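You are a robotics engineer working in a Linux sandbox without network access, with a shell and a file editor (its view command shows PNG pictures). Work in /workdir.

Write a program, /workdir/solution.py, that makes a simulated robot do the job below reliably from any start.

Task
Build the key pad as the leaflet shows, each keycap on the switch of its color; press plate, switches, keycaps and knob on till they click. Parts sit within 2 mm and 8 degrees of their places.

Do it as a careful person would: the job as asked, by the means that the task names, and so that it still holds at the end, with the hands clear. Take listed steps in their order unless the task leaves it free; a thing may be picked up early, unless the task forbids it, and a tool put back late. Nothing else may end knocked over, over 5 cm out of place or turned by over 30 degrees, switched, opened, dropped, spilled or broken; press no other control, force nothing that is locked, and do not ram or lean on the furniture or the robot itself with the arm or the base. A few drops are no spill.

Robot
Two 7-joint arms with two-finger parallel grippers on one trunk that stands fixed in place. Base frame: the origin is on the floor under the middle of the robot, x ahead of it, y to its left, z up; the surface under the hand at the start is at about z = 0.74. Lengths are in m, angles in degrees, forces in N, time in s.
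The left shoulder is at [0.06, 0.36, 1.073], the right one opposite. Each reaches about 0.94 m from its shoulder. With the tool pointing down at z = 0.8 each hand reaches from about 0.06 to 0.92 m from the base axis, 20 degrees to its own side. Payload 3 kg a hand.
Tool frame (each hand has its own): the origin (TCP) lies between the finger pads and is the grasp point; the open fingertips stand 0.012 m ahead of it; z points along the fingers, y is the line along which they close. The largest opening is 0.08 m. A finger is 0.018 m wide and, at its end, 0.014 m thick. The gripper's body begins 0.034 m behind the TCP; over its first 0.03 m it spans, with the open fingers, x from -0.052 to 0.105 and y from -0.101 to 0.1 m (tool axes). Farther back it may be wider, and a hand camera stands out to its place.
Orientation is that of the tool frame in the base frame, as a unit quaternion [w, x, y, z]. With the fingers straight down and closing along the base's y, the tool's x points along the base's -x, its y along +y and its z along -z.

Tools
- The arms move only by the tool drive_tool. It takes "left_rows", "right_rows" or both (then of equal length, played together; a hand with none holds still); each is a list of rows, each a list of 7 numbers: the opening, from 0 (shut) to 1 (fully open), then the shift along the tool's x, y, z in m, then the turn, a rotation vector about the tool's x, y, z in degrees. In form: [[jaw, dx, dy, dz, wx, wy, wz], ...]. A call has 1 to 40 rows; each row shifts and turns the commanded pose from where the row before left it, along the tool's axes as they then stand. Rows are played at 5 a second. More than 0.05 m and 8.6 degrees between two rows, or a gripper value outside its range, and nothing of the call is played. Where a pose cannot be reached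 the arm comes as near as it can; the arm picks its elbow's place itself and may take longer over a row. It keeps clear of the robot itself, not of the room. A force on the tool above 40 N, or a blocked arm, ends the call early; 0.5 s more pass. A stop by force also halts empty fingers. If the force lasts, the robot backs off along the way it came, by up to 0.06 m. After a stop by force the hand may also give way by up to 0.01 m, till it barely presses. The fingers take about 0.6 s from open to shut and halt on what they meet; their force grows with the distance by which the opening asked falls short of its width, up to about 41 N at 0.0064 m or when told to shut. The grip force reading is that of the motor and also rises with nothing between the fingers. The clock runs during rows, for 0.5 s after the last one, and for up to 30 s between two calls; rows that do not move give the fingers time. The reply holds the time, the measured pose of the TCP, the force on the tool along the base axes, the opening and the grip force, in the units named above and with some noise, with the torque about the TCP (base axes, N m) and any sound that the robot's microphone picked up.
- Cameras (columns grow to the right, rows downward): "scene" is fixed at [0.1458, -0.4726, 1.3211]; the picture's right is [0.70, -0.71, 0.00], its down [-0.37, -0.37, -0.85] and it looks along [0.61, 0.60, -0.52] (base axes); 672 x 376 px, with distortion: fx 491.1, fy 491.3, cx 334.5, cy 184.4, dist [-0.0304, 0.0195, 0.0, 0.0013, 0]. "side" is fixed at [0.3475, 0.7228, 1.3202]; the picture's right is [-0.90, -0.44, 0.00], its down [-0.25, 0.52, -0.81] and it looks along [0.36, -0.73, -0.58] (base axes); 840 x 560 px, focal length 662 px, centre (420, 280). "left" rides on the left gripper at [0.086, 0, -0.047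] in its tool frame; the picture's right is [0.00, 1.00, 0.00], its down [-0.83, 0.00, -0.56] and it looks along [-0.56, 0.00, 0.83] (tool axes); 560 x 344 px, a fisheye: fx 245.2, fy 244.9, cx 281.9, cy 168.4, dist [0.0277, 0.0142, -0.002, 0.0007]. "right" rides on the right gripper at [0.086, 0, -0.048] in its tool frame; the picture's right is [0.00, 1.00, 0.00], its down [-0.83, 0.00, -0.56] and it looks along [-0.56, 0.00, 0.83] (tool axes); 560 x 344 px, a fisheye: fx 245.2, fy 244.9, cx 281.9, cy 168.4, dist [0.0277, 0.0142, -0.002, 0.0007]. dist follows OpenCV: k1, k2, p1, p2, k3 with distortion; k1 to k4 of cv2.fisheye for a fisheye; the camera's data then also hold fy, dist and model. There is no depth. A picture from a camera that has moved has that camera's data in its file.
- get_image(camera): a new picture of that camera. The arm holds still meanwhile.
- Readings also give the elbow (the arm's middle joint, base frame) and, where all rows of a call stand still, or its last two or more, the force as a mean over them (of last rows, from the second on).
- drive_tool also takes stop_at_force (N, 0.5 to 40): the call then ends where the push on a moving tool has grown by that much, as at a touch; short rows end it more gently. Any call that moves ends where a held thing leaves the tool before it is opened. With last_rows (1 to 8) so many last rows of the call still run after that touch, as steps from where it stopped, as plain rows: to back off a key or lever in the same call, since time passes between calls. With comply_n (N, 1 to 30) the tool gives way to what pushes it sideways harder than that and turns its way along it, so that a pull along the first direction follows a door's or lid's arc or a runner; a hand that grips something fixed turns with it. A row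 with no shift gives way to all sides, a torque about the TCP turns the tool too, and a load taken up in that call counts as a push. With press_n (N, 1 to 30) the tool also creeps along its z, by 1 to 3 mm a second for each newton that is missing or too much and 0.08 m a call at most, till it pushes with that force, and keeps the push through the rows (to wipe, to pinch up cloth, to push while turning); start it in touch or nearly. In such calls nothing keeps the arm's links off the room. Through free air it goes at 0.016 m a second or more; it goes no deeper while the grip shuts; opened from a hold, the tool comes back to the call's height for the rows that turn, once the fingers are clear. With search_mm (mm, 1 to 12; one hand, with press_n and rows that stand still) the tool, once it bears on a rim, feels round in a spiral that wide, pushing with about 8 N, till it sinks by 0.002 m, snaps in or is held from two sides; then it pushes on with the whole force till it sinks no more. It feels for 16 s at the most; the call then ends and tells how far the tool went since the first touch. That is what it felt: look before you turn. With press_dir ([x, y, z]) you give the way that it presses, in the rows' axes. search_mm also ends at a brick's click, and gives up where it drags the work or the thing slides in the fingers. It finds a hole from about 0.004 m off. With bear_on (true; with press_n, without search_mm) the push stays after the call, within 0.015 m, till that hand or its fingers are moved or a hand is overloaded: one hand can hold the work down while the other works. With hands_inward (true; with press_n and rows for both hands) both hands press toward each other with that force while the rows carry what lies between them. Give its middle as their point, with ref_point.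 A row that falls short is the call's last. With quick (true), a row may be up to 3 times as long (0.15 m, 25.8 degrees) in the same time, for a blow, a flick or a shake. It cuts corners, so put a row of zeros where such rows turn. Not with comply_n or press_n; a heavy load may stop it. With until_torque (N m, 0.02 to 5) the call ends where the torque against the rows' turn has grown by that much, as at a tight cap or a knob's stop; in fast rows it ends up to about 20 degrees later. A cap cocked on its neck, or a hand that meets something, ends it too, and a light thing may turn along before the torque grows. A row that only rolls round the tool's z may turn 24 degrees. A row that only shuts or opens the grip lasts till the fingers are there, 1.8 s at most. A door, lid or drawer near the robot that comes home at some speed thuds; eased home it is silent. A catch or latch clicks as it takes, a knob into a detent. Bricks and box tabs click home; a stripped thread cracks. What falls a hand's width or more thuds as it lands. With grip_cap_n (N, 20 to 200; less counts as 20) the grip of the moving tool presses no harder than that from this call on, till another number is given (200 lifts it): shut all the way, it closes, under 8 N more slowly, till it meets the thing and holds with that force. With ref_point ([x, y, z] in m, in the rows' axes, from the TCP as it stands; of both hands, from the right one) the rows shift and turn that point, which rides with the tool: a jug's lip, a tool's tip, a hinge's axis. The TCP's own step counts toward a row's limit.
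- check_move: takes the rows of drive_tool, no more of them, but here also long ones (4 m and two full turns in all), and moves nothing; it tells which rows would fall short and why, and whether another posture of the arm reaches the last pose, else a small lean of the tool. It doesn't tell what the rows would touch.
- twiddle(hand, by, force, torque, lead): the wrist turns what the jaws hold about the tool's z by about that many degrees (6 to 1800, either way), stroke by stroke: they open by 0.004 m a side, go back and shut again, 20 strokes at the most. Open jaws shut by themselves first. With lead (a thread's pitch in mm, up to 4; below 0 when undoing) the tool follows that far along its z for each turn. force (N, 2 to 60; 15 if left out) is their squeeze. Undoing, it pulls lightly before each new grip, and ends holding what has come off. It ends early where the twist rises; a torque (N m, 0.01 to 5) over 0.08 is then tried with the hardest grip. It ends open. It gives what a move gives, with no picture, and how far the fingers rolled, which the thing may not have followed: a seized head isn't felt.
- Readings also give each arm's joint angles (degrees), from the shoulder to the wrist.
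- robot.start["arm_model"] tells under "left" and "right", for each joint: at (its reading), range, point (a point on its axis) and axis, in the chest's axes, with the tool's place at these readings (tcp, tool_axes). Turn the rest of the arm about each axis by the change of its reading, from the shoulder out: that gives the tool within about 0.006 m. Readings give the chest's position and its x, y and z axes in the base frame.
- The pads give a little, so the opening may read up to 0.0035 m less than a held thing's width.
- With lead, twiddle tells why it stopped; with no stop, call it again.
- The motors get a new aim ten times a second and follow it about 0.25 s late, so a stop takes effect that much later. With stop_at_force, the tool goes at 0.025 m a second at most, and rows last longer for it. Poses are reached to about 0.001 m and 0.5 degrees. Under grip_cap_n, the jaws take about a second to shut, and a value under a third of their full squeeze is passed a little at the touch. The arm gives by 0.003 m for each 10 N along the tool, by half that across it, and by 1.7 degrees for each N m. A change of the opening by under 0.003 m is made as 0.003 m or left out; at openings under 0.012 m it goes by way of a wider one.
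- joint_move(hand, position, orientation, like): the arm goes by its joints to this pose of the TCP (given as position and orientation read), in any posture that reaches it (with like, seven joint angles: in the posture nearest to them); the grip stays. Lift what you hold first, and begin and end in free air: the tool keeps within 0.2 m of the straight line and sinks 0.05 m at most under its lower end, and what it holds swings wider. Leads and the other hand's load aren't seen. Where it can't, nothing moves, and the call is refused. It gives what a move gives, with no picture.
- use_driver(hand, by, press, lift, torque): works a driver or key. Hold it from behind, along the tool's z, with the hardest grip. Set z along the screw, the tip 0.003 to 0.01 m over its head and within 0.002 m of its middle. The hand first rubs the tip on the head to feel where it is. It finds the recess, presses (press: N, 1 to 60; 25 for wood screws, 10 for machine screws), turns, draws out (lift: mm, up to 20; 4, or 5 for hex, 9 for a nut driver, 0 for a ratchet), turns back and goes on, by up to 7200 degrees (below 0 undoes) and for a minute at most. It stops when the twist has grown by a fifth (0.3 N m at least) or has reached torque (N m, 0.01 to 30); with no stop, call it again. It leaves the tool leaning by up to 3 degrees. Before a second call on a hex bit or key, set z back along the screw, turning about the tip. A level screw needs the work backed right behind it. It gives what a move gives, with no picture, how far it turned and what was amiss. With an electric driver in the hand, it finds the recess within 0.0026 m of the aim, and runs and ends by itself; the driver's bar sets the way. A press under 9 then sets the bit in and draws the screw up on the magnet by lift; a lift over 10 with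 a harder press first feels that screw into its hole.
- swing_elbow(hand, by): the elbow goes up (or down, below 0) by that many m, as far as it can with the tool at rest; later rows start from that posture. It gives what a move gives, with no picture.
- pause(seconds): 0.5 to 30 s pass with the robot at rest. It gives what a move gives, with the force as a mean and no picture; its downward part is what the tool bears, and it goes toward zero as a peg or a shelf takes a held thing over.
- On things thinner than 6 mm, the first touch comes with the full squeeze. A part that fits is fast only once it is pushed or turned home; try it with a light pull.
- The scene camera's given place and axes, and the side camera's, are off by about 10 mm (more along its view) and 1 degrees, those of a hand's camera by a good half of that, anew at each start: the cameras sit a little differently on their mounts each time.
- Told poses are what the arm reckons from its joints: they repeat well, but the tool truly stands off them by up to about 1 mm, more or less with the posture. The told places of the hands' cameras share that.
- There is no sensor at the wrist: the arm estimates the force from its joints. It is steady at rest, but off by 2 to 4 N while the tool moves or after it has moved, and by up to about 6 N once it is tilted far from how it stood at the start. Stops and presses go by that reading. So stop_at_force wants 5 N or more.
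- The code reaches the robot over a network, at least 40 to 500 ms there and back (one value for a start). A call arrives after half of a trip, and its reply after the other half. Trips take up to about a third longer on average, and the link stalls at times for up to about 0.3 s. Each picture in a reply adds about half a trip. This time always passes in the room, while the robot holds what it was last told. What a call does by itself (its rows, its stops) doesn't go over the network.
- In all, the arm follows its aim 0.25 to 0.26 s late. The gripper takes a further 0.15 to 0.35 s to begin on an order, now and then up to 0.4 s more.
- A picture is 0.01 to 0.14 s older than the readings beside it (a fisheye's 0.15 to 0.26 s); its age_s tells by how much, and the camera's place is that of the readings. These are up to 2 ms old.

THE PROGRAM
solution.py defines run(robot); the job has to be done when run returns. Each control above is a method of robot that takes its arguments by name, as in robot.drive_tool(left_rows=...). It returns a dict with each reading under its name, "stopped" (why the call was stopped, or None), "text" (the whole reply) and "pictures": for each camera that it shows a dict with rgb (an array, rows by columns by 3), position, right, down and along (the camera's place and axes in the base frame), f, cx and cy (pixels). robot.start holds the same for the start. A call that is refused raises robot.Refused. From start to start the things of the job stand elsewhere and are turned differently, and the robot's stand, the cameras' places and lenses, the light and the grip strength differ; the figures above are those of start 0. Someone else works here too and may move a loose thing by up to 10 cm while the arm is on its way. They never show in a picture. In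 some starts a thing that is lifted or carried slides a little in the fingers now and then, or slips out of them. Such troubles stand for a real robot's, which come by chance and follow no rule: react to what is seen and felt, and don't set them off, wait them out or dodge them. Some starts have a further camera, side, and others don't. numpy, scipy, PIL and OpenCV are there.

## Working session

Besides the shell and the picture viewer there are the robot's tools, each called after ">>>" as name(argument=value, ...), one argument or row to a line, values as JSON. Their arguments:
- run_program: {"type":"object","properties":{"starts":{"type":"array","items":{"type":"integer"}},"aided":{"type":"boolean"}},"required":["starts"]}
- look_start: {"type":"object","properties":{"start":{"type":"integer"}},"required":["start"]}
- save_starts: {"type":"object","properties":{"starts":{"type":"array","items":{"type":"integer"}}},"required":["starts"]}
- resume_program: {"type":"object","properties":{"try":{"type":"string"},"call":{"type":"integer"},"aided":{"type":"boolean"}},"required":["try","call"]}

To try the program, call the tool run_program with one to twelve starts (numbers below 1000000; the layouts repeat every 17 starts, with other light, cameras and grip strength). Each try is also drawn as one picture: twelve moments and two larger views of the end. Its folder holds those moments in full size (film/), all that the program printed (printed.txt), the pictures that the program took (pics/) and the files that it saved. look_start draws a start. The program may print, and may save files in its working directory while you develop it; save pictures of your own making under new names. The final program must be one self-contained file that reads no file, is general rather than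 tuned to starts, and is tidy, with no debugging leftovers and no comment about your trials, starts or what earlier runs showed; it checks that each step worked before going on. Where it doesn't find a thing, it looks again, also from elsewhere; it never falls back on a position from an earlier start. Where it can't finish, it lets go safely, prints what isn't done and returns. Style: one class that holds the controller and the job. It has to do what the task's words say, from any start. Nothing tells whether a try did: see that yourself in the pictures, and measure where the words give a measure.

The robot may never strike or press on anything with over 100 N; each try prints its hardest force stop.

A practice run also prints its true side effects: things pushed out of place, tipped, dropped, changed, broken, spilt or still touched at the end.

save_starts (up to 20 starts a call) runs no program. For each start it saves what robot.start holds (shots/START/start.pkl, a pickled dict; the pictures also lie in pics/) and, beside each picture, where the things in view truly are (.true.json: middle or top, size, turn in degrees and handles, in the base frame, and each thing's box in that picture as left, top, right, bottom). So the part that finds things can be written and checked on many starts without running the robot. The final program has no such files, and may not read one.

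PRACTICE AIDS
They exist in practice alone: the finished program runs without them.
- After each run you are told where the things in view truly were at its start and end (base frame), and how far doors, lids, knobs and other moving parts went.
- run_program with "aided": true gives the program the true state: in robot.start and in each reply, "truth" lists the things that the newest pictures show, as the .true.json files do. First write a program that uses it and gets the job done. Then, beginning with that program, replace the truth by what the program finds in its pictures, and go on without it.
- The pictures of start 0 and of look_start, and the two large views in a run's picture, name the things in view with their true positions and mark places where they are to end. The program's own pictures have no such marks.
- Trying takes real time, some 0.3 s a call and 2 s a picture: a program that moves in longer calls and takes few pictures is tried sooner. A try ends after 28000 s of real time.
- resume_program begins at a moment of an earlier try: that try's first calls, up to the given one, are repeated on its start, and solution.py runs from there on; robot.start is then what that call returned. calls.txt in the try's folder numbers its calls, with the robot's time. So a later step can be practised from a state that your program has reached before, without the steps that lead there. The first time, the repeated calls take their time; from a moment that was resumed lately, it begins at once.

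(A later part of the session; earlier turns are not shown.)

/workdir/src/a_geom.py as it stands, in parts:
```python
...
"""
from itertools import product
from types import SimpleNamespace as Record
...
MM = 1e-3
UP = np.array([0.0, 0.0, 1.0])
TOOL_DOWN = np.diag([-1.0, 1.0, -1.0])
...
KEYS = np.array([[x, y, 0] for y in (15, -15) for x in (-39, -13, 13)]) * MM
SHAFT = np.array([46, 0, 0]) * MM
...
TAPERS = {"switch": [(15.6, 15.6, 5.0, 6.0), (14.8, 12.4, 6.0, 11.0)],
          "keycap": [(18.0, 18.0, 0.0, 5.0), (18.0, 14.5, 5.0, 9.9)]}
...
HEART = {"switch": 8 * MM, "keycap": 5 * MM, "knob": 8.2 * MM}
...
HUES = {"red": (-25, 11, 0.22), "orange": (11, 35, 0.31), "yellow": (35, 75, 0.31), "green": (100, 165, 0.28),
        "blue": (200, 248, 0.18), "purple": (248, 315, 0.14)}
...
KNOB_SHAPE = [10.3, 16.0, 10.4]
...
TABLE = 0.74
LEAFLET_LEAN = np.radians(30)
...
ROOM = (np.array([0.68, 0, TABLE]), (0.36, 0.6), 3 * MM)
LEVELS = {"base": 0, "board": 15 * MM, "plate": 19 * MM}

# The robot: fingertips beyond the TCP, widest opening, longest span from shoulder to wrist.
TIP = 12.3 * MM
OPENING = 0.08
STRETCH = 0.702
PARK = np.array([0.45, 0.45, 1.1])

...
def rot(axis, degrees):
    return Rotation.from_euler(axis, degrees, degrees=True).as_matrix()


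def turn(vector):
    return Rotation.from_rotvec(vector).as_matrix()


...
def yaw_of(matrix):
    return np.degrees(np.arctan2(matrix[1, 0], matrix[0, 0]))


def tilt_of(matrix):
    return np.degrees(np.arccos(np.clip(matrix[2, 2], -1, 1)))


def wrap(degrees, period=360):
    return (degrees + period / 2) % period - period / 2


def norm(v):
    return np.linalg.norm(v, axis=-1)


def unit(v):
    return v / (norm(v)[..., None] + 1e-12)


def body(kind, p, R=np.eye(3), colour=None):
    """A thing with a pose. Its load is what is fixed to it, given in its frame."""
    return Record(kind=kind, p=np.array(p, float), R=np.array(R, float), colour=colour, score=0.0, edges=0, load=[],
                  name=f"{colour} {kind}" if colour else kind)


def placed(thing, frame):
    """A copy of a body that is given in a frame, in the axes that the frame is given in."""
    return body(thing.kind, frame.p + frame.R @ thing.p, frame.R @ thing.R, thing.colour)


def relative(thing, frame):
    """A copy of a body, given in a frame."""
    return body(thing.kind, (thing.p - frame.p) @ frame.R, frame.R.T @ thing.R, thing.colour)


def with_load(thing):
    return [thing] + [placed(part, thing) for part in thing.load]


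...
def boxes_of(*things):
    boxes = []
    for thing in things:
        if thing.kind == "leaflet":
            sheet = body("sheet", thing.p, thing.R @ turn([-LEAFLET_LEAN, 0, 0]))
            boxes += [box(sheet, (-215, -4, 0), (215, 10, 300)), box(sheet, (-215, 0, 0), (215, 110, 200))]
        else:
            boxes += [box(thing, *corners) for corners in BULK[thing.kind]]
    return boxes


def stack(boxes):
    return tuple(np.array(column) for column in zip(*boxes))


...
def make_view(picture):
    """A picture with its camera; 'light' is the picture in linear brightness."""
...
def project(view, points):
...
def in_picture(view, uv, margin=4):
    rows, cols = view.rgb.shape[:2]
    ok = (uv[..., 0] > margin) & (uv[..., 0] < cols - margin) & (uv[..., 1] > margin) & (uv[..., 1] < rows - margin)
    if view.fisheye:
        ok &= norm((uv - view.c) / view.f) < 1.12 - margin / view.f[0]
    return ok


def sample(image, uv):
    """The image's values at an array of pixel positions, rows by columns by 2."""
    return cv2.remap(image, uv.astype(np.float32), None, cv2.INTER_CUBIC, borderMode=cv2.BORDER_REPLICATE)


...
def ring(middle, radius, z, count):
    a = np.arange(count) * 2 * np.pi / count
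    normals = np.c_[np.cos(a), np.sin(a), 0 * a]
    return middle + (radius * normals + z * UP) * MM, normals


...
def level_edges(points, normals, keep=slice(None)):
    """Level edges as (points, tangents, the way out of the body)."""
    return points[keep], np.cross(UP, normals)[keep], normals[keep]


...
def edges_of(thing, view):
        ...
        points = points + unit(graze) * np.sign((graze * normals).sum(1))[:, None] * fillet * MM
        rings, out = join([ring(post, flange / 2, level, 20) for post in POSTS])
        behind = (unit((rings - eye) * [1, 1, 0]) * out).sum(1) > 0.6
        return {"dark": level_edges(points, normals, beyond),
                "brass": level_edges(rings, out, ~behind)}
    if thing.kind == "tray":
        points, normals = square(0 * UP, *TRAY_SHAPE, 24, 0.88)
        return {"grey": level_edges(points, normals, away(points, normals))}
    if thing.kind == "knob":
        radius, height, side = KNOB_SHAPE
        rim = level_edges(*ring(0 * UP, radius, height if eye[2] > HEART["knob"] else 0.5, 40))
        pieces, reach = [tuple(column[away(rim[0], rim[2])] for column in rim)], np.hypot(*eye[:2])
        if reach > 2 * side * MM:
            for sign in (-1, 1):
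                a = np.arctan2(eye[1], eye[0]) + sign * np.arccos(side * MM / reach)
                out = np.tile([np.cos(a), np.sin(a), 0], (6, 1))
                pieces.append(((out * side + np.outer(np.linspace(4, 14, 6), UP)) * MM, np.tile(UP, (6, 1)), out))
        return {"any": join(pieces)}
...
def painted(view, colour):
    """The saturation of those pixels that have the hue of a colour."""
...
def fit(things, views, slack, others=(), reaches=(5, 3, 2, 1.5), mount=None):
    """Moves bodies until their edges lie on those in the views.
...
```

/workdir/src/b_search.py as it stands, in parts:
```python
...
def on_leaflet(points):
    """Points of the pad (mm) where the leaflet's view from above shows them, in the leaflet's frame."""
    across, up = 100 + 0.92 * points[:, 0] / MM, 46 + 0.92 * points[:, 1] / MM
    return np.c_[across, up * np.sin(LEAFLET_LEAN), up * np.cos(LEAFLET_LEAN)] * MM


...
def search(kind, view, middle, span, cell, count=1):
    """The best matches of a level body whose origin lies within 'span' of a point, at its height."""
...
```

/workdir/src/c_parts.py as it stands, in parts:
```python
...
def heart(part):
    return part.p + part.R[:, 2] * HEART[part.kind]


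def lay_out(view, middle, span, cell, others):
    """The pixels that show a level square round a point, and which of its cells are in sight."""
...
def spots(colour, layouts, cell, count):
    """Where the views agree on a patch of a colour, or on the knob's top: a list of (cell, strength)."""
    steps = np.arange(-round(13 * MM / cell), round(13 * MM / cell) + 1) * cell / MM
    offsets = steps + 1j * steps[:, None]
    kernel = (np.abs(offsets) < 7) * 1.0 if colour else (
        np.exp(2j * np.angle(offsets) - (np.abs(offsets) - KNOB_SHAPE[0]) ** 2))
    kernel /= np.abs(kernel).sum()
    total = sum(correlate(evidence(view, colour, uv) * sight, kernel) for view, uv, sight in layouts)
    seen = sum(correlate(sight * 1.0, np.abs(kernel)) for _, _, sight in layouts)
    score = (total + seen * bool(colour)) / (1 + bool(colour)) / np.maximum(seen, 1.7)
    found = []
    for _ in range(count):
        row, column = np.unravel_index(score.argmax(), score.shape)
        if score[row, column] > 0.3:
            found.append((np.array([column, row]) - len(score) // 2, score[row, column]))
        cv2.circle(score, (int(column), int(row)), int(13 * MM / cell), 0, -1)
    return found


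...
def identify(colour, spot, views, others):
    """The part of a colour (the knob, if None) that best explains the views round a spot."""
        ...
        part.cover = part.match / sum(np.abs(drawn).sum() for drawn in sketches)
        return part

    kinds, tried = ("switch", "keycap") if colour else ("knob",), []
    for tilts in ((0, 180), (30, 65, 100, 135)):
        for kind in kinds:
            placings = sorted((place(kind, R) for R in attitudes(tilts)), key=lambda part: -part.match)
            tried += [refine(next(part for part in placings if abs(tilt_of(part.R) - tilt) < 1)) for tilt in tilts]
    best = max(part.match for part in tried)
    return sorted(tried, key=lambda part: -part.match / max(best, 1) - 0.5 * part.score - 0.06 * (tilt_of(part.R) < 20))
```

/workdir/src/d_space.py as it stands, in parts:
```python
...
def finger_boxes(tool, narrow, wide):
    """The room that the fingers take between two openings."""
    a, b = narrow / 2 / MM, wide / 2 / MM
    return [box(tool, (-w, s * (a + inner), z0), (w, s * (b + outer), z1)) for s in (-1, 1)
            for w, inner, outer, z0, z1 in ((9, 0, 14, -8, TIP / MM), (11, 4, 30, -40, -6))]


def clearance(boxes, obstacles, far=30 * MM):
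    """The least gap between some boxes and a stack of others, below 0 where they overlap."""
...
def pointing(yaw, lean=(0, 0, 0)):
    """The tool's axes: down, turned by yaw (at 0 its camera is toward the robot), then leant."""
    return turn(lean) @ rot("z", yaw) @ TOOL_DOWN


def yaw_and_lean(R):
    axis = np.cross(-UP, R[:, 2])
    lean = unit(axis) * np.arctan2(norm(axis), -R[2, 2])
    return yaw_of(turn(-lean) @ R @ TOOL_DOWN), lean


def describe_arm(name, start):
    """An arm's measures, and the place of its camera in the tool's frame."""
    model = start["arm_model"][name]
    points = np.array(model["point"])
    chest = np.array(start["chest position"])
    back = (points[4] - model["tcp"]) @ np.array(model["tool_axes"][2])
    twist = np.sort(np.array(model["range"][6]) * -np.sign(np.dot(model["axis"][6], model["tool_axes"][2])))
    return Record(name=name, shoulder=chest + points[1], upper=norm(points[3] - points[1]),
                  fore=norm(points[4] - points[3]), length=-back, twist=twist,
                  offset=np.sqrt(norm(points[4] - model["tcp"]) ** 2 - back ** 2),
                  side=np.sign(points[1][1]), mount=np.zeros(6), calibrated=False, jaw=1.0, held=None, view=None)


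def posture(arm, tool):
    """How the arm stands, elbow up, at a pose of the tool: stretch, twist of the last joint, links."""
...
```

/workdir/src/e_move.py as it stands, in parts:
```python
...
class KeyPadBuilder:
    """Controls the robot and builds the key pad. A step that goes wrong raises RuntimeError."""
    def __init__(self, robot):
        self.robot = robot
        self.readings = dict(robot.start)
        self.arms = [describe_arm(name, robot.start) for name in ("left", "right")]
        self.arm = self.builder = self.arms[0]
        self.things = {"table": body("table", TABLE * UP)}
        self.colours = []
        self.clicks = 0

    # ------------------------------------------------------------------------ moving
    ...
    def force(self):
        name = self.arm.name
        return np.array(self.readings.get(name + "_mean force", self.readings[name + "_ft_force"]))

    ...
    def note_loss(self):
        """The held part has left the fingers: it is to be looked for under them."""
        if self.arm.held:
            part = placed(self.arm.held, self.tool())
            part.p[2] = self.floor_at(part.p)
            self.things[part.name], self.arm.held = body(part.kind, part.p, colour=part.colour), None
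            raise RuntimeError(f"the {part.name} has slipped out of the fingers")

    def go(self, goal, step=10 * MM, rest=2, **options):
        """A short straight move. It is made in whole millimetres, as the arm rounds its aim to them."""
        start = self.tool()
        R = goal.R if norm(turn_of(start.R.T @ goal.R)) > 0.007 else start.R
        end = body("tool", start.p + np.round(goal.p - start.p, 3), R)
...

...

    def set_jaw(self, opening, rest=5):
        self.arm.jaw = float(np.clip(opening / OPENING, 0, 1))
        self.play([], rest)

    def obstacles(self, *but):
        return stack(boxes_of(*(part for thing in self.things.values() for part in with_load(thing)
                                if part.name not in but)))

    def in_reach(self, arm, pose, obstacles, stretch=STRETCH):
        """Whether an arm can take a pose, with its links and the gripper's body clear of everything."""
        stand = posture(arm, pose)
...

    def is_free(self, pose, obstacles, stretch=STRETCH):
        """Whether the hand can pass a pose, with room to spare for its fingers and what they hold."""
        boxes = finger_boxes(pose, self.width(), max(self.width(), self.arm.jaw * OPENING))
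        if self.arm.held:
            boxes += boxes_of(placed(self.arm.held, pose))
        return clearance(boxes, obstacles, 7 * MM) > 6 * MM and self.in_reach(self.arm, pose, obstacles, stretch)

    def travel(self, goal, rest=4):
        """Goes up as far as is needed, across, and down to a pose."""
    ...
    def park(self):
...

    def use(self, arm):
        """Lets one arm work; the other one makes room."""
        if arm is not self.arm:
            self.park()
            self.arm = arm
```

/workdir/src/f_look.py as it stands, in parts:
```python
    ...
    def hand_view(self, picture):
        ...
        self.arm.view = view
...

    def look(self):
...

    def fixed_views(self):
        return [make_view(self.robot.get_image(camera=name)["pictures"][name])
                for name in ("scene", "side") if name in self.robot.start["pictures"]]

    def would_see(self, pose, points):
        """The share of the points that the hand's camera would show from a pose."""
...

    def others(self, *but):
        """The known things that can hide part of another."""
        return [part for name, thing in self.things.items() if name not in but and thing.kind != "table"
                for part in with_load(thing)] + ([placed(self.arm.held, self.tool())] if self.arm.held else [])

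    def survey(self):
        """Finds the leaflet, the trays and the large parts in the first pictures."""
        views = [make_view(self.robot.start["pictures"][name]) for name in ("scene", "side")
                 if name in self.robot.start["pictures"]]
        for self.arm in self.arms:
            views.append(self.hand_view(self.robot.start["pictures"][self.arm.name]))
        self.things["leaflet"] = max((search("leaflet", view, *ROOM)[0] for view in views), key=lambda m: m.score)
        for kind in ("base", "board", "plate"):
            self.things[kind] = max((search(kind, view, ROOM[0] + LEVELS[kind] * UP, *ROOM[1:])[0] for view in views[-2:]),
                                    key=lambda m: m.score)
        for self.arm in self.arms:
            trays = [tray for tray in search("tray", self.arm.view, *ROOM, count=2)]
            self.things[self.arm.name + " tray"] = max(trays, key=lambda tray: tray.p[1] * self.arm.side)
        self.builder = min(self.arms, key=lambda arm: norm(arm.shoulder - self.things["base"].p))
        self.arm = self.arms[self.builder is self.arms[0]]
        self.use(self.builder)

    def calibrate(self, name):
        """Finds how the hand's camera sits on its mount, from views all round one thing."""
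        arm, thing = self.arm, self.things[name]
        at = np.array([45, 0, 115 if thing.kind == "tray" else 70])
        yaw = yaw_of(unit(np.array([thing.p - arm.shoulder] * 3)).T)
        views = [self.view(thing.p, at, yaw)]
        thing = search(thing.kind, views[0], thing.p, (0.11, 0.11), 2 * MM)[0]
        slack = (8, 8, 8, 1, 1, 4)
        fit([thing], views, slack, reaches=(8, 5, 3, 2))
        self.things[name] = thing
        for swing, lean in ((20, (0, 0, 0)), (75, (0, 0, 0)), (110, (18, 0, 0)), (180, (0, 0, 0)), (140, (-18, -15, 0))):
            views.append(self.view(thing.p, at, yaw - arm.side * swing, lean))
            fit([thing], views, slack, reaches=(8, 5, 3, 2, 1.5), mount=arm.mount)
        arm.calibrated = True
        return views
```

View /workdir/v/leaf.png

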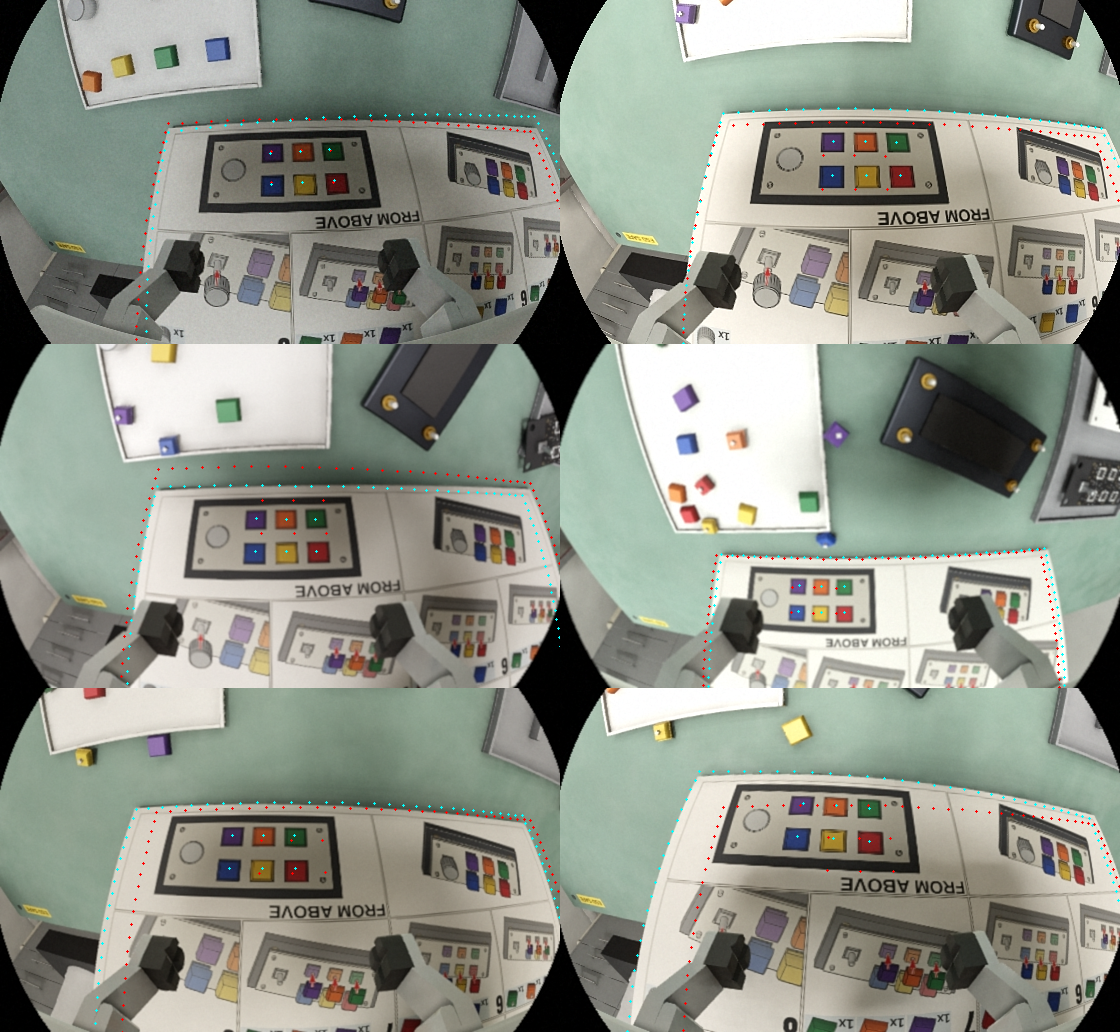

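```bash
cd /workdir && python3 - <<'E'
s=open('src/a_geom.py').read()
s=s.replace('''    if thing.kind == "knob":
        radius, height''','''    if thing.kind == "leaflet":
        points, normals = square(np.array([0, 148.5, 0]) * MM, 420, 297, 0, 40, 0.96)
        sheet = turn([np.pi / 2 - LEAFLET_LEAN, 0, 0]).T
        return {"grey": tuple(column @ sheet for column in level_edges(points, normals, points[:, 1] < 0.1))}
    if thing.kind == "knob":
        radius, height''')
s=s.replace('''def tilt_of(matrix)''','''def heading(way):
    return np.degrees(np.arctan2(way[1], way[0]))


def tilt_of(matrix)''').replace('''    return np.degrees(np.arctan2(matrix[1, 0], matrix[0, 0]))''','''    return heading(matrix[:, 0])''')
s=s.replace('from itertools import product','from copy import copy\nfrom itertools import product')
s=s.replace('''def with_load(thing):''','''def raised(pose, height):
    return body(pose.kind, pose.p + height * UP, pose.R, pose.colour)


def with_load(thing):''')
s=s.replace('''# The robot: finger''','''# For each kind of part, in mm: its width between the fingers; the z of its widest place; how far
# beyond that the fingertips may go when it is to be fitted; the z of its seat over the base's
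# underside; how high over the seat it is clear of it; and how high over it it has found its way in.
FITS = {kind: Record(width=width * MM, waist=waist * MM, depths=np.array(depths) * MM, seat=seat * MM,
                     clear=clear * MM, caught=caught * MM)
        for kind, width, waist, depths, seat, clear, caught in (
            ("board", 58, -1, (3.6, 2.6, 1.6, 0.8), 20, 15, 1.7),
            ("plate", 58, -1.5, (4.5, 3.5, 2.5, 1.2), 25, 11, 3.2),
            ("switch", 15.6, 5.5, (-0.9,), 20, 7.5, 2.9),
            ("keycap", 18, 3.5, (0.3,), 31.6, 7, 2.6),
            ("knob", 20.8, 8, (2.0, 0.0, -3.0), 29, 14.5, 11.0))}

# The robot: finger''')
s=s.replace('''PARK = np''','''LEANS = (-22, 42)
PARK = np''')
open('src/a_geom.py','w').write(s)

s=open('src/b_search.py').read()
s+='''

def colours_on(leaflet, view):
    """The colours of the keys in the leaflet's view from above, or None if they aren't plain to see."""
    colours = []
    for key in KEYS:
        uv = project(view, on_leaflet(ring(key, 3, 0, 8)[0]) @ leaflet.R.T + leaflet.p)
        shares = {colour: np.median(sample(painted(view, colour), uv[None])) for colour in HUES}
        colours += [colour for colour in HUES if shares[colour] > 0.2 and in_picture(view, uv).all()]
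    return colours if sorted(colours) == sorted(HUES) else None
'''
open('src/b_search.py','w').write(s)

s=open('src/c_parts.py').read()
s=s.replace('''    kernel = (np.abs(offsets) < 7) * 1.0 if colour else (
        np.exp(2j * np.angle(offsets) - (np.abs(offsets) - KNOB_SHAPE[0]) ** 2))''','''    kernel = np.exp(-(np.abs(offsets) / 7.5) ** 3 if colour
                    else 2j * np.angle(offsets) - (np.abs(offsets) - KNOB_SHAPE[0]) ** 2)''')
s=s.replace('''    best = max(part.match for part in tried)
    return sorted(tried, key=lambda part: -part.match / max(best, 1) - 0.5 * part.score - 0.06 * (tilt_of(part.R) < 20))''','''    most = max(part.match for part in tried)
    return max(tried, key=lambda part: part.match / max(most, 1) + 0.5 * part.score + 0.06 * (tilt_of(part.R) < 20))''')
open('src/c_parts.py','w').write(s)

s=open('src/d_space.py').read()
s=s.replace('calibrated=False, jaw=1.0, held=None, view=None)','level=None, jaw=1.0, held=None, view=None)')
s+='''

def lowest(boxes):
    middles, R, half = stack(boxes)
    return (middles[:, 2] - (np.abs(R[:, 2]) * half).sum(1)).min()


def rightings(held):
    """The leans of the tool about its closing line, those first at which what it holds is most upright."""
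    return sorted(range(LEANS[0], LEANS[1] + 1, 2), key=lambda lean: tilt_of(TOOL_DOWN @ rot("y", lean) @ held.R))


def grips_of(part):
    """The ways to take a part. With a square grip it can be put into its seat."""
    sizes, large, upright = FITS[part.kind], part.kind not in HEART, tilt_of(part.R) < 25
    swings = range(0, 360, 180 if large else 15 if part.kind == "knob" else 90)
    shifts = (0, 12, -12, 25, -25, 38, -38) if large else (0, 2, -2, 4, -4, 7, -7)
    grips = []
    for swing in swings:
        R = part.R @ rot("z", swing) @ TOOL_DOWN
        if not upright:
            if abs(R[2, 1]) > (0.13 if part.kind == "knob" else 0.45):
                continue
            down = unit(R[:, 1] * R[2, 1] - UP)
            R = np.c_[np.cross(R[:, 1], down), R[:, 1], down]
        for lean, skew in product((0, -8, 8, -15, 15, LEANS[0], 22, 29, 36, LEANS[1]),
                                  (0, 18, -18, 35, -35) if upright and part.kind in TAPERS else (0,)):
            axes = R @ rot("z", skew) @ rot("y", lean)
            held = body(part.kind, 0 * UP, axes.T @ part.R)
            pitch = np.degrees(np.arctan2(held.R[0, 2], -held.R[2, 2]))
            left = max(wrap(pitch) - LEANS[1], LEANS[0] - wrap(pitch), 0)
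            square = upright and lean == 0 and skew == 0
            loose = list(sizes.depths[-2:]) if large else [2.5 * MM, 1 * MM, -0.6 * MM]
            for (rank, depth), shift in product(enumerate([*sizes.depths] * square + loose), shifts):
                tip = part.p + part.R[:, 2] * sizes.waist + axes @ [shift * MM, 0, depth - TIP]
                grips.append(Record(pose=body("tool", tip, axes), skew=skew,
                                    square=square and rank < len(sizes.depths) and abs(shift) != 7,
                                    cost=rank + abs(shift) / (15 if large else 2) + abs(skew) / 4
                                    + (abs(lean) / 12 if upright else left / 2)))
    return grips
'''
open('src/d_space.py','w').write(s)

s=open('src/e_move.py').read()
s=s.replace('''        self.colours = []
        self.clicks = 0
''','''        self.pad = "base"
        self.colours = []
        self.bad_grips = []
        self.clicks = 0
''')
s=s.replace('''            part.p[2] = self.floor_at(part.p)
            self.things[part.name], self.arm.held = body(part.kind, part.p, colour=part.colour), None
''','''            self.things[part.name] = body(part.kind, [*part.p[:2], TABLE + 3 * MM], rot("z", yaw_of(part.R)), part.colour)
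            self.arm.held = None
''')
s=s.replace('''    def set_jaw(self, opening, rest=5):''','''    def settle(self, goal):
        """Comes as near to a pose as the arm can aim."""
        for _ in range(3):
            if self.go(goal, 5 * MM):
                raise RuntimeError("the hand has met something on its way")
            if np.abs(self.tool().p - goal.p).max() < 0.6 * MM:
                return

    def set_jaw(self, opening, rest=5):''')
s=s.replace('''    def obstacles(self, *but):
        return stack(boxes_of(*(part for thing in self.things.values() for part in with_load(thing)
                                if part.name not in but)))
''','''    def obstacles(self, *but):
        return stack(boxes_of(*(part for name, thing in self.things.items() if name not in but
                                for part in with_load(thing))))
''')
s=s.replace('''        return clearance(boxes, obstacles, 7 * MM) > 6 * MM and self.in_reach''','''        return lowest(boxes) > TABLE + 25 * MM and clearance(boxes, obstacles, 8 * MM) > 7 * MM and self.in_reach''')
s=s.replace('''            self.arm = arm
''','''            self.arm = arm
            self.things["table"].p[2] = arm.level or TABLE
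''')
open('src/e_move.py','w').write(s)

s=open('src/f_look.py').read()
i=s.index('    def others(')
s=s[:i]+'''    def others(self, *but):
        """The things that can hide part of another."""
        held = [placed(self.arm.held, self.tool())] if self.arm.held else []
        return held + [part for name, thing in self.things.items() if name not in but and name != "table"
                       for part in with_load(thing) if part.kind not in HEART or part.score or part is not thing]

    def survey(self):
        """Finds the leaflet, the trays and the large parts in the first pictures."""
        pictures = self.robot.start["pictures"]
        views = [make_view(pictures[name]) for name in ("scene", "side") if name in pictures]
        for self.arm in self.arms:
            views.append(self.hand_view(pictures[self.arm.name]))
        for kind, level in LEVELS.items():
            self.things[kind] = max((search(kind, view, ROOM[0] + level * UP, *ROOM[1:])[0]
                                     for view in (views if kind == "leaflet" else views[-2:])), key=lambda m: m.score)
        self.builder, self.helper = sorted(self.arms, key=lambda arm: norm(arm.shoulder - self.things["base"].p))
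        for arm in self.arms:
            tray = max(search("tray", arm.view, *ROOM, count=2), key=lambda tray: tray.p[1] * arm.side)
            self.things[arm.name + " tray"] = tray
        self.arm = self.helper
        self.use(self.builder)

    def match(self, name, view, span):
        """The pose of a large thing that lies within a span of where it was, or None."""
        old = self.things[name]
        thing = max((search(old.kind, view, old.p + rise * MM * UP, (span, span), 2 * MM)[0] for rise in (0, -12, 12)),
                    key=lambda m: m.score)
        if old.kind == "base" and thing.R[:, 0] @ old.R[:, 0] < 0:
            thing.R = thing.R @ rot("z", 180)
        thing.load, likeness = old.load, thing.score
        lean = 6 if old.kind in ("board", "plate") else 1
        fit([thing], [view], (8, 8, 8, lean, lean, 4), self.others(name), (12, 8, 5, 3, 2))
        return thing if likeness > 0.5 and thing.score > 0.5 else None

    def track(self, name, views, slack=(3, 3, 2, 1, 1, 2)):
        """Refines the pose of a large thing; tells whether the views bear it out."""
        thing = copy(self.things[name])
        fit([thing], views, slack, self.others(name), (8, 5, 3, 2, 1.5))
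        if thing.score < 0.62 or thing.edges < 20:
            return False
        self.things[name] = thing
        return True

    def sight(self, name, at, yaw):
        """Gets a large thing into view. If it isn't where it was, it is looked for from higher up."""
        for height in (180, 300, 0):
            view = self.view(self.things[name].p, at, yaw)
            thing = self.match(name, view, 0.11)
            if thing and norm(thing.p - self.things[name].p) > 30 * MM:
                self.things[name] = thing
                view = self.view(thing.p, at, yaw)
                thing = self.match(name, view, 0.03)
            if thing:
                self.things[name] = thing
                return view
            if height:
                view = self.view(self.things[name].p, (20, at[1], height), yaw + height / 4)
                self.things[name] = self.match(name, view, height * MM) or self.things[name]
        raise RuntimeError(f"the {name} is not to be seen")

    def locate(self, name, yaw):
        """Measures the pose of a large thing from two sides."""
        aside, height = (100, 65) if self.arm.held and self.arm.held.kind not in HEART else (35, 85)
        views = [self.sight(name, (10, aside, height), yaw)]
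        views.append(self.view(self.things[name].p, (10, -aside, height), yaw))
        if not self.track(name, views, (3, 3, 3, 3, 3, 2)):
            raise RuntimeError(f"the views of the {name} don't agree")

    def calibrate(self, name):
        """Finds how the hand's camera sits on its mount, from views all round one thing."""
        arm, at = self.arm, (25, 0, 75 if name == "plate" else 115)
        arm.mount[:], yaw = 0, heading(self.things[name].p - arm.shoulder)
        views = [self.sight(name, at, yaw)]
        thing = self.things[name]
        for swing, lean in ((20, (0, 0, 0)), (75, (0, 0, 0)), (110, (18, 0, 0)), (180, (0, 0, 0)), (140, (-18, -15, 0))):
            views.append(self.view(thing.p, at, yaw - arm.side * swing, lean))
            fit([thing], views, (8, 8, 8, 3, 3, 4), self.others(name), (12, 8, 5, 3, 2, 1.5), arm.mount)
        if thing.score < 0.85:
            raise RuntimeError(f"the views of the {name} don't agree")
        return views

    def read_leaflet(self):
        """Learns from the leaflet which colour goes where."""
        for height, aside in ((110, 0), (150, 30), (90, -30)):
            old = self.things["leaflet"]
            panel = old.p + old.R @ on_leaflet(np.zeros((1, 3)))[0]
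            view = self.view(panel, (-20, aside, height), yaw_of(old.R) + 90)
            leaflet = search("leaflet", view, old.p, (0.11, 0.11), 2 * MM)[0]
            self.colours = colours_on(leaflet, view)
            if leaflet.score > 0.75 and self.colours:
                self.things["leaflet"] = leaflet
                self.track("leaflet", [view], (5, 5, 0.5, 0.1, 0.1, 3))
                return
        raise RuntimeError("the leaflet could not be read")

    def seeds(self, views, middle, span, large):
        """Places round a point where a small part may be, by colour (None for the knob)."""
        seeds, cell = {colour: [] for colour in [*HUES, None]}, 1.3 * MM
        for level in (10, 18, 26, 34, 44):
            centre = np.array([*middle[:2], self.things["table"].p[2] + level * MM])
            if level > 18 and all(norm(thing.p - centre) > span + 0.08 for thing in large if thing.kind in FITS or
                                  thing.kind == "base"):
                break
            layouts = [(view, *lay_out(view, centre, span, cell, large)) for view in views]
            for colour in seeds:
                if colour or level > 10:
                    seeds[colour] += [(strength, centre + [*where * cell, 0 if colour else -8 * MM])
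                                      for where, strength in spots(colour, layouts, cell, 4)]
        return {colour: [seed for _, seed in sorted(found, key=lambda spot: -spot[0])[:8]]
                for colour, found in seeds.items()}

    def scan(self, views, middle, span):
        """Notes the loose small parts that some views show round a point; gives their names."""
        for name, thing in self.things.items():
            if thing.kind == "tray" and norm(thing.p - middle) < span + 0.15:
                self.track(name, views, (4, 4, 2, 0.3, 0.3, 2))
        loose = [thing for thing in self.things.values() if thing.kind in HEART]
        fixed = self.others(*(thing.name for thing in loose))
        walls, found = stack(boxes_of(self.things["table"], *fixed)), {}
        for colour, seeds in self.seeds(views, middle, span, fixed).items():
            for seed in [heart(old) for old in loose if old.colour == colour and norm(old.p - middle) < span] + seeds:
                known = [part for part in fixed + list(found.values()) if part.kind in HEART]
                if any(norm(seed - heart(part)) < 12 * MM for part in known if colour in (None, part.colour)):
                    continue
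                part = identify(colour, seed, views, fixed + [part for part in found.values() if part.colour != colour])
                if (part and part.score > 0.5 and part.cover > 0.5 and all(part.name != other.name for other in fixed)
                        and clearance(boxes_of(part), walls) > -3 * MM
                        and part.score + part.cover > (found[part.name].worth if part.name in found else 1.15)):
                    part.worth, found[part.name] = part.score + part.cover, part
        for part in found.values():
            flat = body(part.kind, part.p, rot("z", yaw_of(part.R)), part.colour)
            fit([flat], views, (1, 1, 1, 0, 0, 3), fixed + [other for other in found.values() if other is not part], (3, 2, 1.5))
            if tilt_of(part.R) < 20 and flat.score > part.score - 0.12:
                part = flat
            self.things[part.name] = part
        return list(found)

    def inspect(self, name, yaw):
        """Looks closely at where a part is thought to be; gives the views if it is there."""
        point = heart(self.things[name])
        views = [self.view(point, at, yaw) for at in ((50, 45, 50), (25, -40, 50))]
        if name not in self.scan(views, point, 55 * MM):
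            return None
        return views if norm(heart(self.things[name]) - point) < 15 * MM else self.inspect(name, yaw)

    def hunt(self, name):
        """Looks for a small part: first round where it was, then all over the table."""
        start = self.things.get(name, self.things[self.helper.name + " tray"]).p * [1, 1, 0] + TABLE * UP
        places = [np.array([x, y, TABLE]) for x in (0.45, 0.64, 0.83) for y in np.arange(-0.5, 0.51, 0.2)]
        for place in [start] + sorted(places, key=lambda place: norm(place - start)):
            self.engage(min(self.arms, key=lambda arm: norm(arm.shoulder - place) - 0.08 * (arm is self.arm)))
            yaw = heading(place - self.arm.shoulder)
            try:
                views = [self.view(place, at, yaw + swing)
                         for at, swing in (((10, 50, 130), 0), ((10, -50, 130), 0), ((10, 0, 130), -90 * self.arm.side))]
            except RuntimeError:
                continue
            if name in self.scan(views, place, 0.17):
                return
        raise RuntimeError(f"the {name} is not to be found")

    def engage(self, arm):
        """Lets an arm work; before its first task the helper gets to know its camera and the small parts."""
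        self.use(arm)
        if arm.level is None:
            name = arm.name + " tray"
            views = self.calibrate(name)
            arm.level = self.things["table"].p[2] = self.things[name].p[2]
            self.scan(views, self.things[name].p, 0.2)
'''
s=s.replace('''    def fixed_views(self):
        return [make_view(self.robot.get_image(camera=name)["pictures"][name])
                for name in ("scene", "side") if name in self.robot.start["pictures"]]

''','')
open('src/f_look.py','w').write(s)
s=open('src/a_geom.py').read()
s=s.replace('LEVELS = {"base": 0,','LEVELS = {"leaflet": 0, "base": 0,')
open('src/a_geom.py','w').write(s)
E
cat > src/g_grasp.py <<'E'

    # ------------------------------------------------------------------------ planning

    def seat_of(self, part):
        """The pose in which a part has to end."""
        pad = self.things[self.pad]
        height = FITS[part.kind].seat - (FITS["plate"].seat if self.pad == "plate" else 0)
        place = KEYS[self.colours.index(part.colour)] if part.colour else SHAFT * (part.kind == "knob")
        return placed(body(part.kind, place + height * UP, colour=part.colour), pad)

    def seat_pose(self, held):
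        """The builder's pose at which what it holds is in its seat, or None if it has none."""
        seat, obstacles, poses = self.seat_of(held), self.obstacles(held.name), []
        hand = relative(body("tool", 0 * UP), held)
        for swing in {"board": [0], "plate": [0], "knob": range(0, 360, 10)}.get(held.kind, range(0, 360, 90)):
            pose = placed(hand, body("seat", seat.p, seat.R @ rot("z", swing)))
            if abs(pose.R[:, 1] @ seat.R[:, 1]) > 0.99 and self.in_reach(self.builder, pose, obstacles, STRETCH + 0.008):
                poses.append(pose)
        return min(poses, key=lambda pose: abs(posture(self.builder, pose).twist - self.builder.twist.mean()), default=None)

    def plan_grip(self, name, arms):
        """The best way for one of the arms to take a part, or None. If it is square, the builder can fit the part."""
        part, obstacles, options = self.things[name], self.obstacles(name), []
        for grip, arm in product(grips_of(part), arms):
            stand = posture(arm, grip.pose) if abs(grip.pose.R[2, 2]) > 0 else None
            if stand.stretch < STRETCH:
                square = grip.square and arm is self.builder
                cost = grip.cost + 20 * (not square) + abs(stand.twist - arm.twist.mean()) / 100 + 30 * max(stand.stretch - 0.66, 0)
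                cost += 12 * sum(norm(pose.p - grip.pose.p) < 4 * MM and pose.R[:, 1] @ grip.pose.R[:, 1] > 0.97
                                 for pose in self.bad_grips)
                options.append(Record(arm=arm, pose=grip.pose, square=square, skew=grip.skew, cost=cost))
        best, floor = None, self.things["table"].p[2] + 0.6 * MM * (part.kind in HEART)
        around = self.obstacles(name, "table")
        for option in sorted(options, key=lambda option: option.cost):
            if best and option.cost >= best.cost:
                break
            width = FITS[part.kind].width * (np.cos(np.radians(option.skew)) + abs(np.sin(np.radians(option.skew))))
            for play, toll in ((4 * MM, 0), (2.5 * MM, 1), (1.5 * MM, 3)):
                fingers = finger_boxes(option.pose, FITS[part.kind].width - 2 * MM, width + 2 * play)
                room = clearance(fingers, around, 2.5 * MM)
                cost = option.cost + toll + (2.5 - room / MM) * 2
                if room > 0.6 * MM and lowest(fingers) > floor and (not best or cost < best.cost):
                    if not self.in_reach(option.arm, option.pose, obstacles) or (
                            option.square and not self.seat_pose(relative(part, option.pose))):
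                        break
                    best = Record(**{**vars(option), "cost": cost, "opening": width + 2 * play})
        return best

    def plan_drop(self):
        """The pose at which to set down what is held: upright, on a free place where the builder can take it."""
        held, obstacles, around = self.arm.held, self.obstacles(), self.obstacles("table")
        tool, pad, level = self.tool(), self.things[self.pad], self.things["table"].p[2]
        size = (28 if held.kind in HEART else 78) * MM
        places = [np.array([x, y, level]) for x in np.arange(0.42, 0.8, 0.01) for y in np.arange(-0.5, 0.5, 0.01)]
        places = [place for place in places if norm((place - self.builder.shoulder)[:2]) < 0.745]
        places.sort(key=lambda place: norm(place - tool.p) + norm(place - pad.p) / 2)
        free = (place for place in places
                if clearance([(place + 10 * MM * UP, np.eye(3), np.array([size / 2, size / 2, 10 * MM]))], around) > size / 2)
        places, yaw = [place for place, _ in zip(free, range(150))], yaw_and_lean(tool.R)[0]
        for lean, place, swing in product(rightings(held)[:16:3], places, (0, 30, -30, 60, -60, 90, -90, 135, -135, 180)):
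            pose = body("tool", 0 * UP, pointing(yaw + swing) @ rot("y", lean))
            pose.p = place - placed(held, pose).p
            fingers = finger_boxes(pose, self.width(), self.width() + 12 * MM)
            pose.p[2] += level + 0.5 * MM - lowest(fingers + boxes_of(placed(held, pose)))
            again = (body("tool", place + 15 * MM * UP, pointing(yaw)) for yaw in range(0, 360, 30))
            if (self.in_reach(self.arm, pose, obstacles, STRETCH - 0.005) and clearance(fingers, around) > 5 * MM
                    and sum(self.in_reach(self.builder, grip, obstacles) for grip in again) >= 6):
                return pose
        raise RuntimeError("there is no free place to set it down")

    # ------------------------------------------------------------------------ handling

    def lower(self, goal):
        """Feels its way down to a pose; gives how far above it the hand has stayed."""
        for _ in range(2):
            before = self.tool().p[2]
            if not self.go(goal, 2 * MM, stop_at_force=7) or before - self.tool().p[2] < 1 * MM:
                break
        return self.tool().p[2] - goal.p[2]

    def pick(self, name, grip, views):
        """Takes a part and lifts it."""
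        part, sizes = self.things[name], FITS[self.things[name].kind]
        hand = relative(grip.pose, part)
        self.arm.jaw = grip.opening / OPENING
        self.travel(raised(grip.pose, 32 * MM))
        last = self.look()
        check = copy(part)
        fit([check], [last], (2, 2, 0.3, 0, 0, 1), self.others(name))
        if check.score < 0.4 and part.kind in HEART:
            raise RuntimeError(f"the {name} is not where it was")
        fit([part], views + [last], (1, 1, 1, 0, 0, 2), self.others(name), (3, 2, 1.5))
        pose = placed(hand, part)
        self.bad_grips.append(pose)
        self.settle(raised(pose, 12 * MM))
        if self.lower(pose) > 1.5 * MM:
            raise RuntimeError(f"a finger has met something beside the {name}")
        self.set_jaw(0)
        if not 0.75 * sizes.width < self.width() < sizes.width + 1.5 * MM:
            self.set_jaw(grip.opening)
            raise RuntimeError(f"the fingers have not taken hold of the {name}")
        self.bad_grips.pop()
        held = relative(self.things.pop(name), self.tool())
        held.R = hand.R.T @ np.eye(3) if not grip.skew else rot("z", grip.skew) @ hand.R.T
        held.p[1] = 0
        self.arm.held = held
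        self.shift(24 * MM * UP, step=6 * MM)
        if self.width() < 0.6 * sizes.width:
            self.note_loss()

    def take(self, name):
        """Picks a part up, or a neighbour that is in its way; tells whether it can go into its seat as it is held."""
        for _ in range(6):
            if name not in self.things:
                self.hunt(name)
            part, grip = self.things[name], self.plan_grip(name, self.arms)
            self.engage(grip.arm if grip else min(self.arms, key=lambda arm: norm(arm.shoulder - part.p)))
            yaw = yaw_and_lean(grip.pose.R)[0] if grip else heading(part.p - self.arm.shoulder)
            self.arm.jaw = 0.45 if part.kind in HEART else 1.0
            views = self.inspect(name, yaw) if part.kind in HEART else self.locate(name, yaw)
            if not views:
                self.hunt(name)
                continue
            planned, grip = grip, self.plan_grip(name, [self.arm])
            if grip and (grip.square or grip.cost < self.plan_grip(name, self.arms).cost + 8):
                self.pick(name, grip, views)
                return grip.square
            if not planned and not self.plan_grip(name, self.arms):
                near = [other for other in self.things.values() if other.kind in HEART and other.name != name
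                        and norm(other.p - part.p) < 0.06 and self.plan_grip(other.name, self.arms)]
                if near:
                    self.take(min(near, key=lambda other: norm(other.p - part.p)).name)
                    return False
        raise RuntimeError(f"there is no way to take hold of the {name}")

    def release(self, play=5 * MM):
        """Opens the fingers a little and draws them up; the part stays."""
        part, self.arm.held = placed(self.arm.held, self.tool()), None
        self.set_jaw(self.width() + play, 4)
        self.shift(28 * MM * UP, step=7 * MM)
        return part

    def set_down(self):
        pose = self.plan_drop()
        self.travel(raised(pose, 10 * MM))
        self.lower(pose)
        part = self.release(11 * MM)
        self.things[part.name] = part

    def push(self):
        """Presses straight down until there is a click, then eases off; tells whether it came."""
        self.play([], 2)
        start, idle, clicks, total = self.tool().p, self.force(), self.clicks, np.zeros(3)
        while self.clicks == clicks and total[2] > -0.036:
            step = np.r_[np.round((self.force() - idle)[:2] / 4), -2 if norm(self.force()) < 33 else -1] * MM
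            total += step
            if self.shift(step):
                return self.clicks > clicks
        self.shift(self.tool().p - start - total, step=4 * MM)
        return self.clicks > clicks

    def press(self, part, top):
        """Presses a part home with the shut fingertips on its top."""
        seat = self.seat_of(part)
        pose = body("tool", seat.p + (top + TIP) * UP, self.tool().R)
        self.arm.jaw = 0
        self.go(raised(pose, 14 * MM), rest=6)
        self.settle(raised(pose, 6 * MM))
        self.lower(raised(pose, 1 * MM))
        clicked = self.push()
        self.shift(28 * MM * UP, step=7 * MM)
        return clicked

    def feel_in(self, pose, sizes):
        """Lowers the held part into its seat, trying millimetre steps to the sides where it catches on the rim."""
        above, clicks = raised(pose, sizes.clear), self.clicks
        self.settle(above)
        anchor = self.tool().p
        steps = sorted(product(range(-2, 3), repeat=2), key=lambda step: norm((anchor - above.p)[:2] + np.array(step) * MM))
        for count, step in enumerate(steps[:9]):
            above.p[:2] = anchor[:2] + np.array(step) * MM
            if count:
                self.shift((sizes.clear - sizes.caught) * UP, step=3 * MM, rest=1)
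                self.settle(above)
            self.go(raised(above, sizes.caught - 3.5 * MM - sizes.clear), 2 * MM, stop_at_force=9)
            if self.tool().p[2] - pose.p[2] < sizes.caught or self.clicks > clicks:
                return
        raise RuntimeError(f"the {self.arm.held.name} doesn't go in")

    def check_hold(self, view):
        """Measures how the part lies in the fingers."""
        part = placed(self.arm.held, view.tool)
        fit([part], [view], (1, 1, 1.5, 4, 4, 2), (), (8, 5, 3, 2, 1.5))
        return relative(part, view.tool), part.score

    def line_up(self):
        """Brings the held part over its seat and looks; gives the hand's pose with the part seated."""
        for again in range(3):
            pose = self.seat_pose(self.arm.held)
            if not pose:
                raise RuntimeError(f"the seat of the {self.arm.held.name} is out of reach")
            if self.pad == "base" or again:
                self.locate(self.pad, yaw_and_lean(pose.R)[0])
                self.check_hold(self.arm.view)
            else:
                self.travel(raised(pose, 35 * MM))
                view = self.look()
                self.check_hold(view)
                if not self.track(self.pad, [view]):
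                    continue
            pose = self.seat_pose(self.arm.held)
            if pose:
                self.travel(raised(pose, 28 * MM), rest=2)
                return pose
        raise RuntimeError("the pad is not where it was")

    def insert(self):
        """Puts the held part into its seat and presses it home."""
        held, clicks = self.arm.held, self.clicks
        pose, sizes = self.line_up(), FITS[held.kind]
        crowded = held.kind == "keycap" and any(
            other.kind == "keycap" and abs(other.p[0] - KEYS[self.colours.index(held.colour)][0]) < 5 * MM
            for other in self.things[self.pad].load)
        if crowded:
            self.settle(raised(pose, 7.2 * MM))
        else:
            self.feel_in(pose, sizes)
        if held.kind in HEART and not crowded and self.clicks == clicks and not self.push():
            raise RuntimeError(f"the {held.name} doesn't click in")
        self.things[held.name] = self.release(3.4 * MM if held.colour else 6 * MM)
        if held.kind != "board" and self.clicks == clicks and not self.press(held, 9.9 * MM * crowded):
            raise RuntimeError(f"the {held.name} doesn't click in")
E
cat > src/h_job.py <<'E'

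    # ------------------------------------------------------------------------ the job

    def prepare(self):
        self.calibrate("plate")
        self.locate("base", heading(self.things["base"].p - self.arm.shoulder))
        self.arm.level = self.things["table"].p[2] = self.things["base"].p[2]

    def orient(self):
        """The base is the same both ways round: the way that suits the arm better is taken."""
        base, costs = self.things["base"], []
        for _ in range(2):
            base.R = base.R @ rot("z", 180)
            grips = [self.plan_grip(name, self.arms) for name in ("board", "plate")]
            costs.append((sum(grip.cost if grip else 100 for grip in grips), base.R))
        base.R = min(costs, key=lambda cost: cost[0])[1]

    def mount(self, name):
        """Fetches a part, moving or righting it first if need be, and fits it."""
        for _ in range(6):
            if self.take(name):
                break
            self.set_down()
        else:
            raise RuntimeError(f"the {name} could not be taken squarely")
        self.insert()
        seat, pad = self.seat_of(self.things.pop(name)), self.things[self.pad]
        if name == "plate":
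            seat.load = [relative(part, seat) for part in with_load(self.things.pop("base"))]
            self.things[name], self.pad = seat, name
        else:
            pad.load = pad.load + [relative(seat, pad)]

    def recover(self):
        """Draws the hand up and sets down what it holds."""
        self.shift(25 * MM * UP, step=6 * MM)
        if self.arm.held:
            self.set_down()

    def persist(self, step, *details, tries=6):
        """Makes a step, and tries it again where it goes wrong."""
        for attempt in range(tries):
            try:
                if attempt:
                    self.recover()
                return step(*details)
            except (RuntimeError, self.robot.Refused) as trouble:
                print(f"{trouble}")
        raise RuntimeError("giving up")

    def build(self):
        self.survey()
        self.persist(self.prepare)
        self.persist(self.read_leaflet)
        self.orient()
        self.todo = ["board", "plate"] + [f"{colour} {kind}" for kind in TAPERS for colour in self.colours] + ["knob"]
        while self.todo:
            self.persist(self.mount, self.todo[0])
            self.todo.pop(0)
        self.park()
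E
cat > src/z_run.py <<'E'


def run(robot):
    KeyPadBuilder(robot).build()
E
sed -i 's/            raise RuntimeError(f"the views of the {name} don.t agree")\n\n    def calibrate/X/' src/f_look.py
python3 - <<'E'
s=open('/workdir/src/f_look.py').read()
s=s.replace('''            raise RuntimeError(f"the views of the {name} don't agree")

    def calibrate''','''            raise RuntimeError(f"the views of the {name} don't agree")
        return views

    def calibrate''')
open('/workdir/src/f_look.py','w').write(s)
E
./mk.sh
```

```text
1417 solution.py
```

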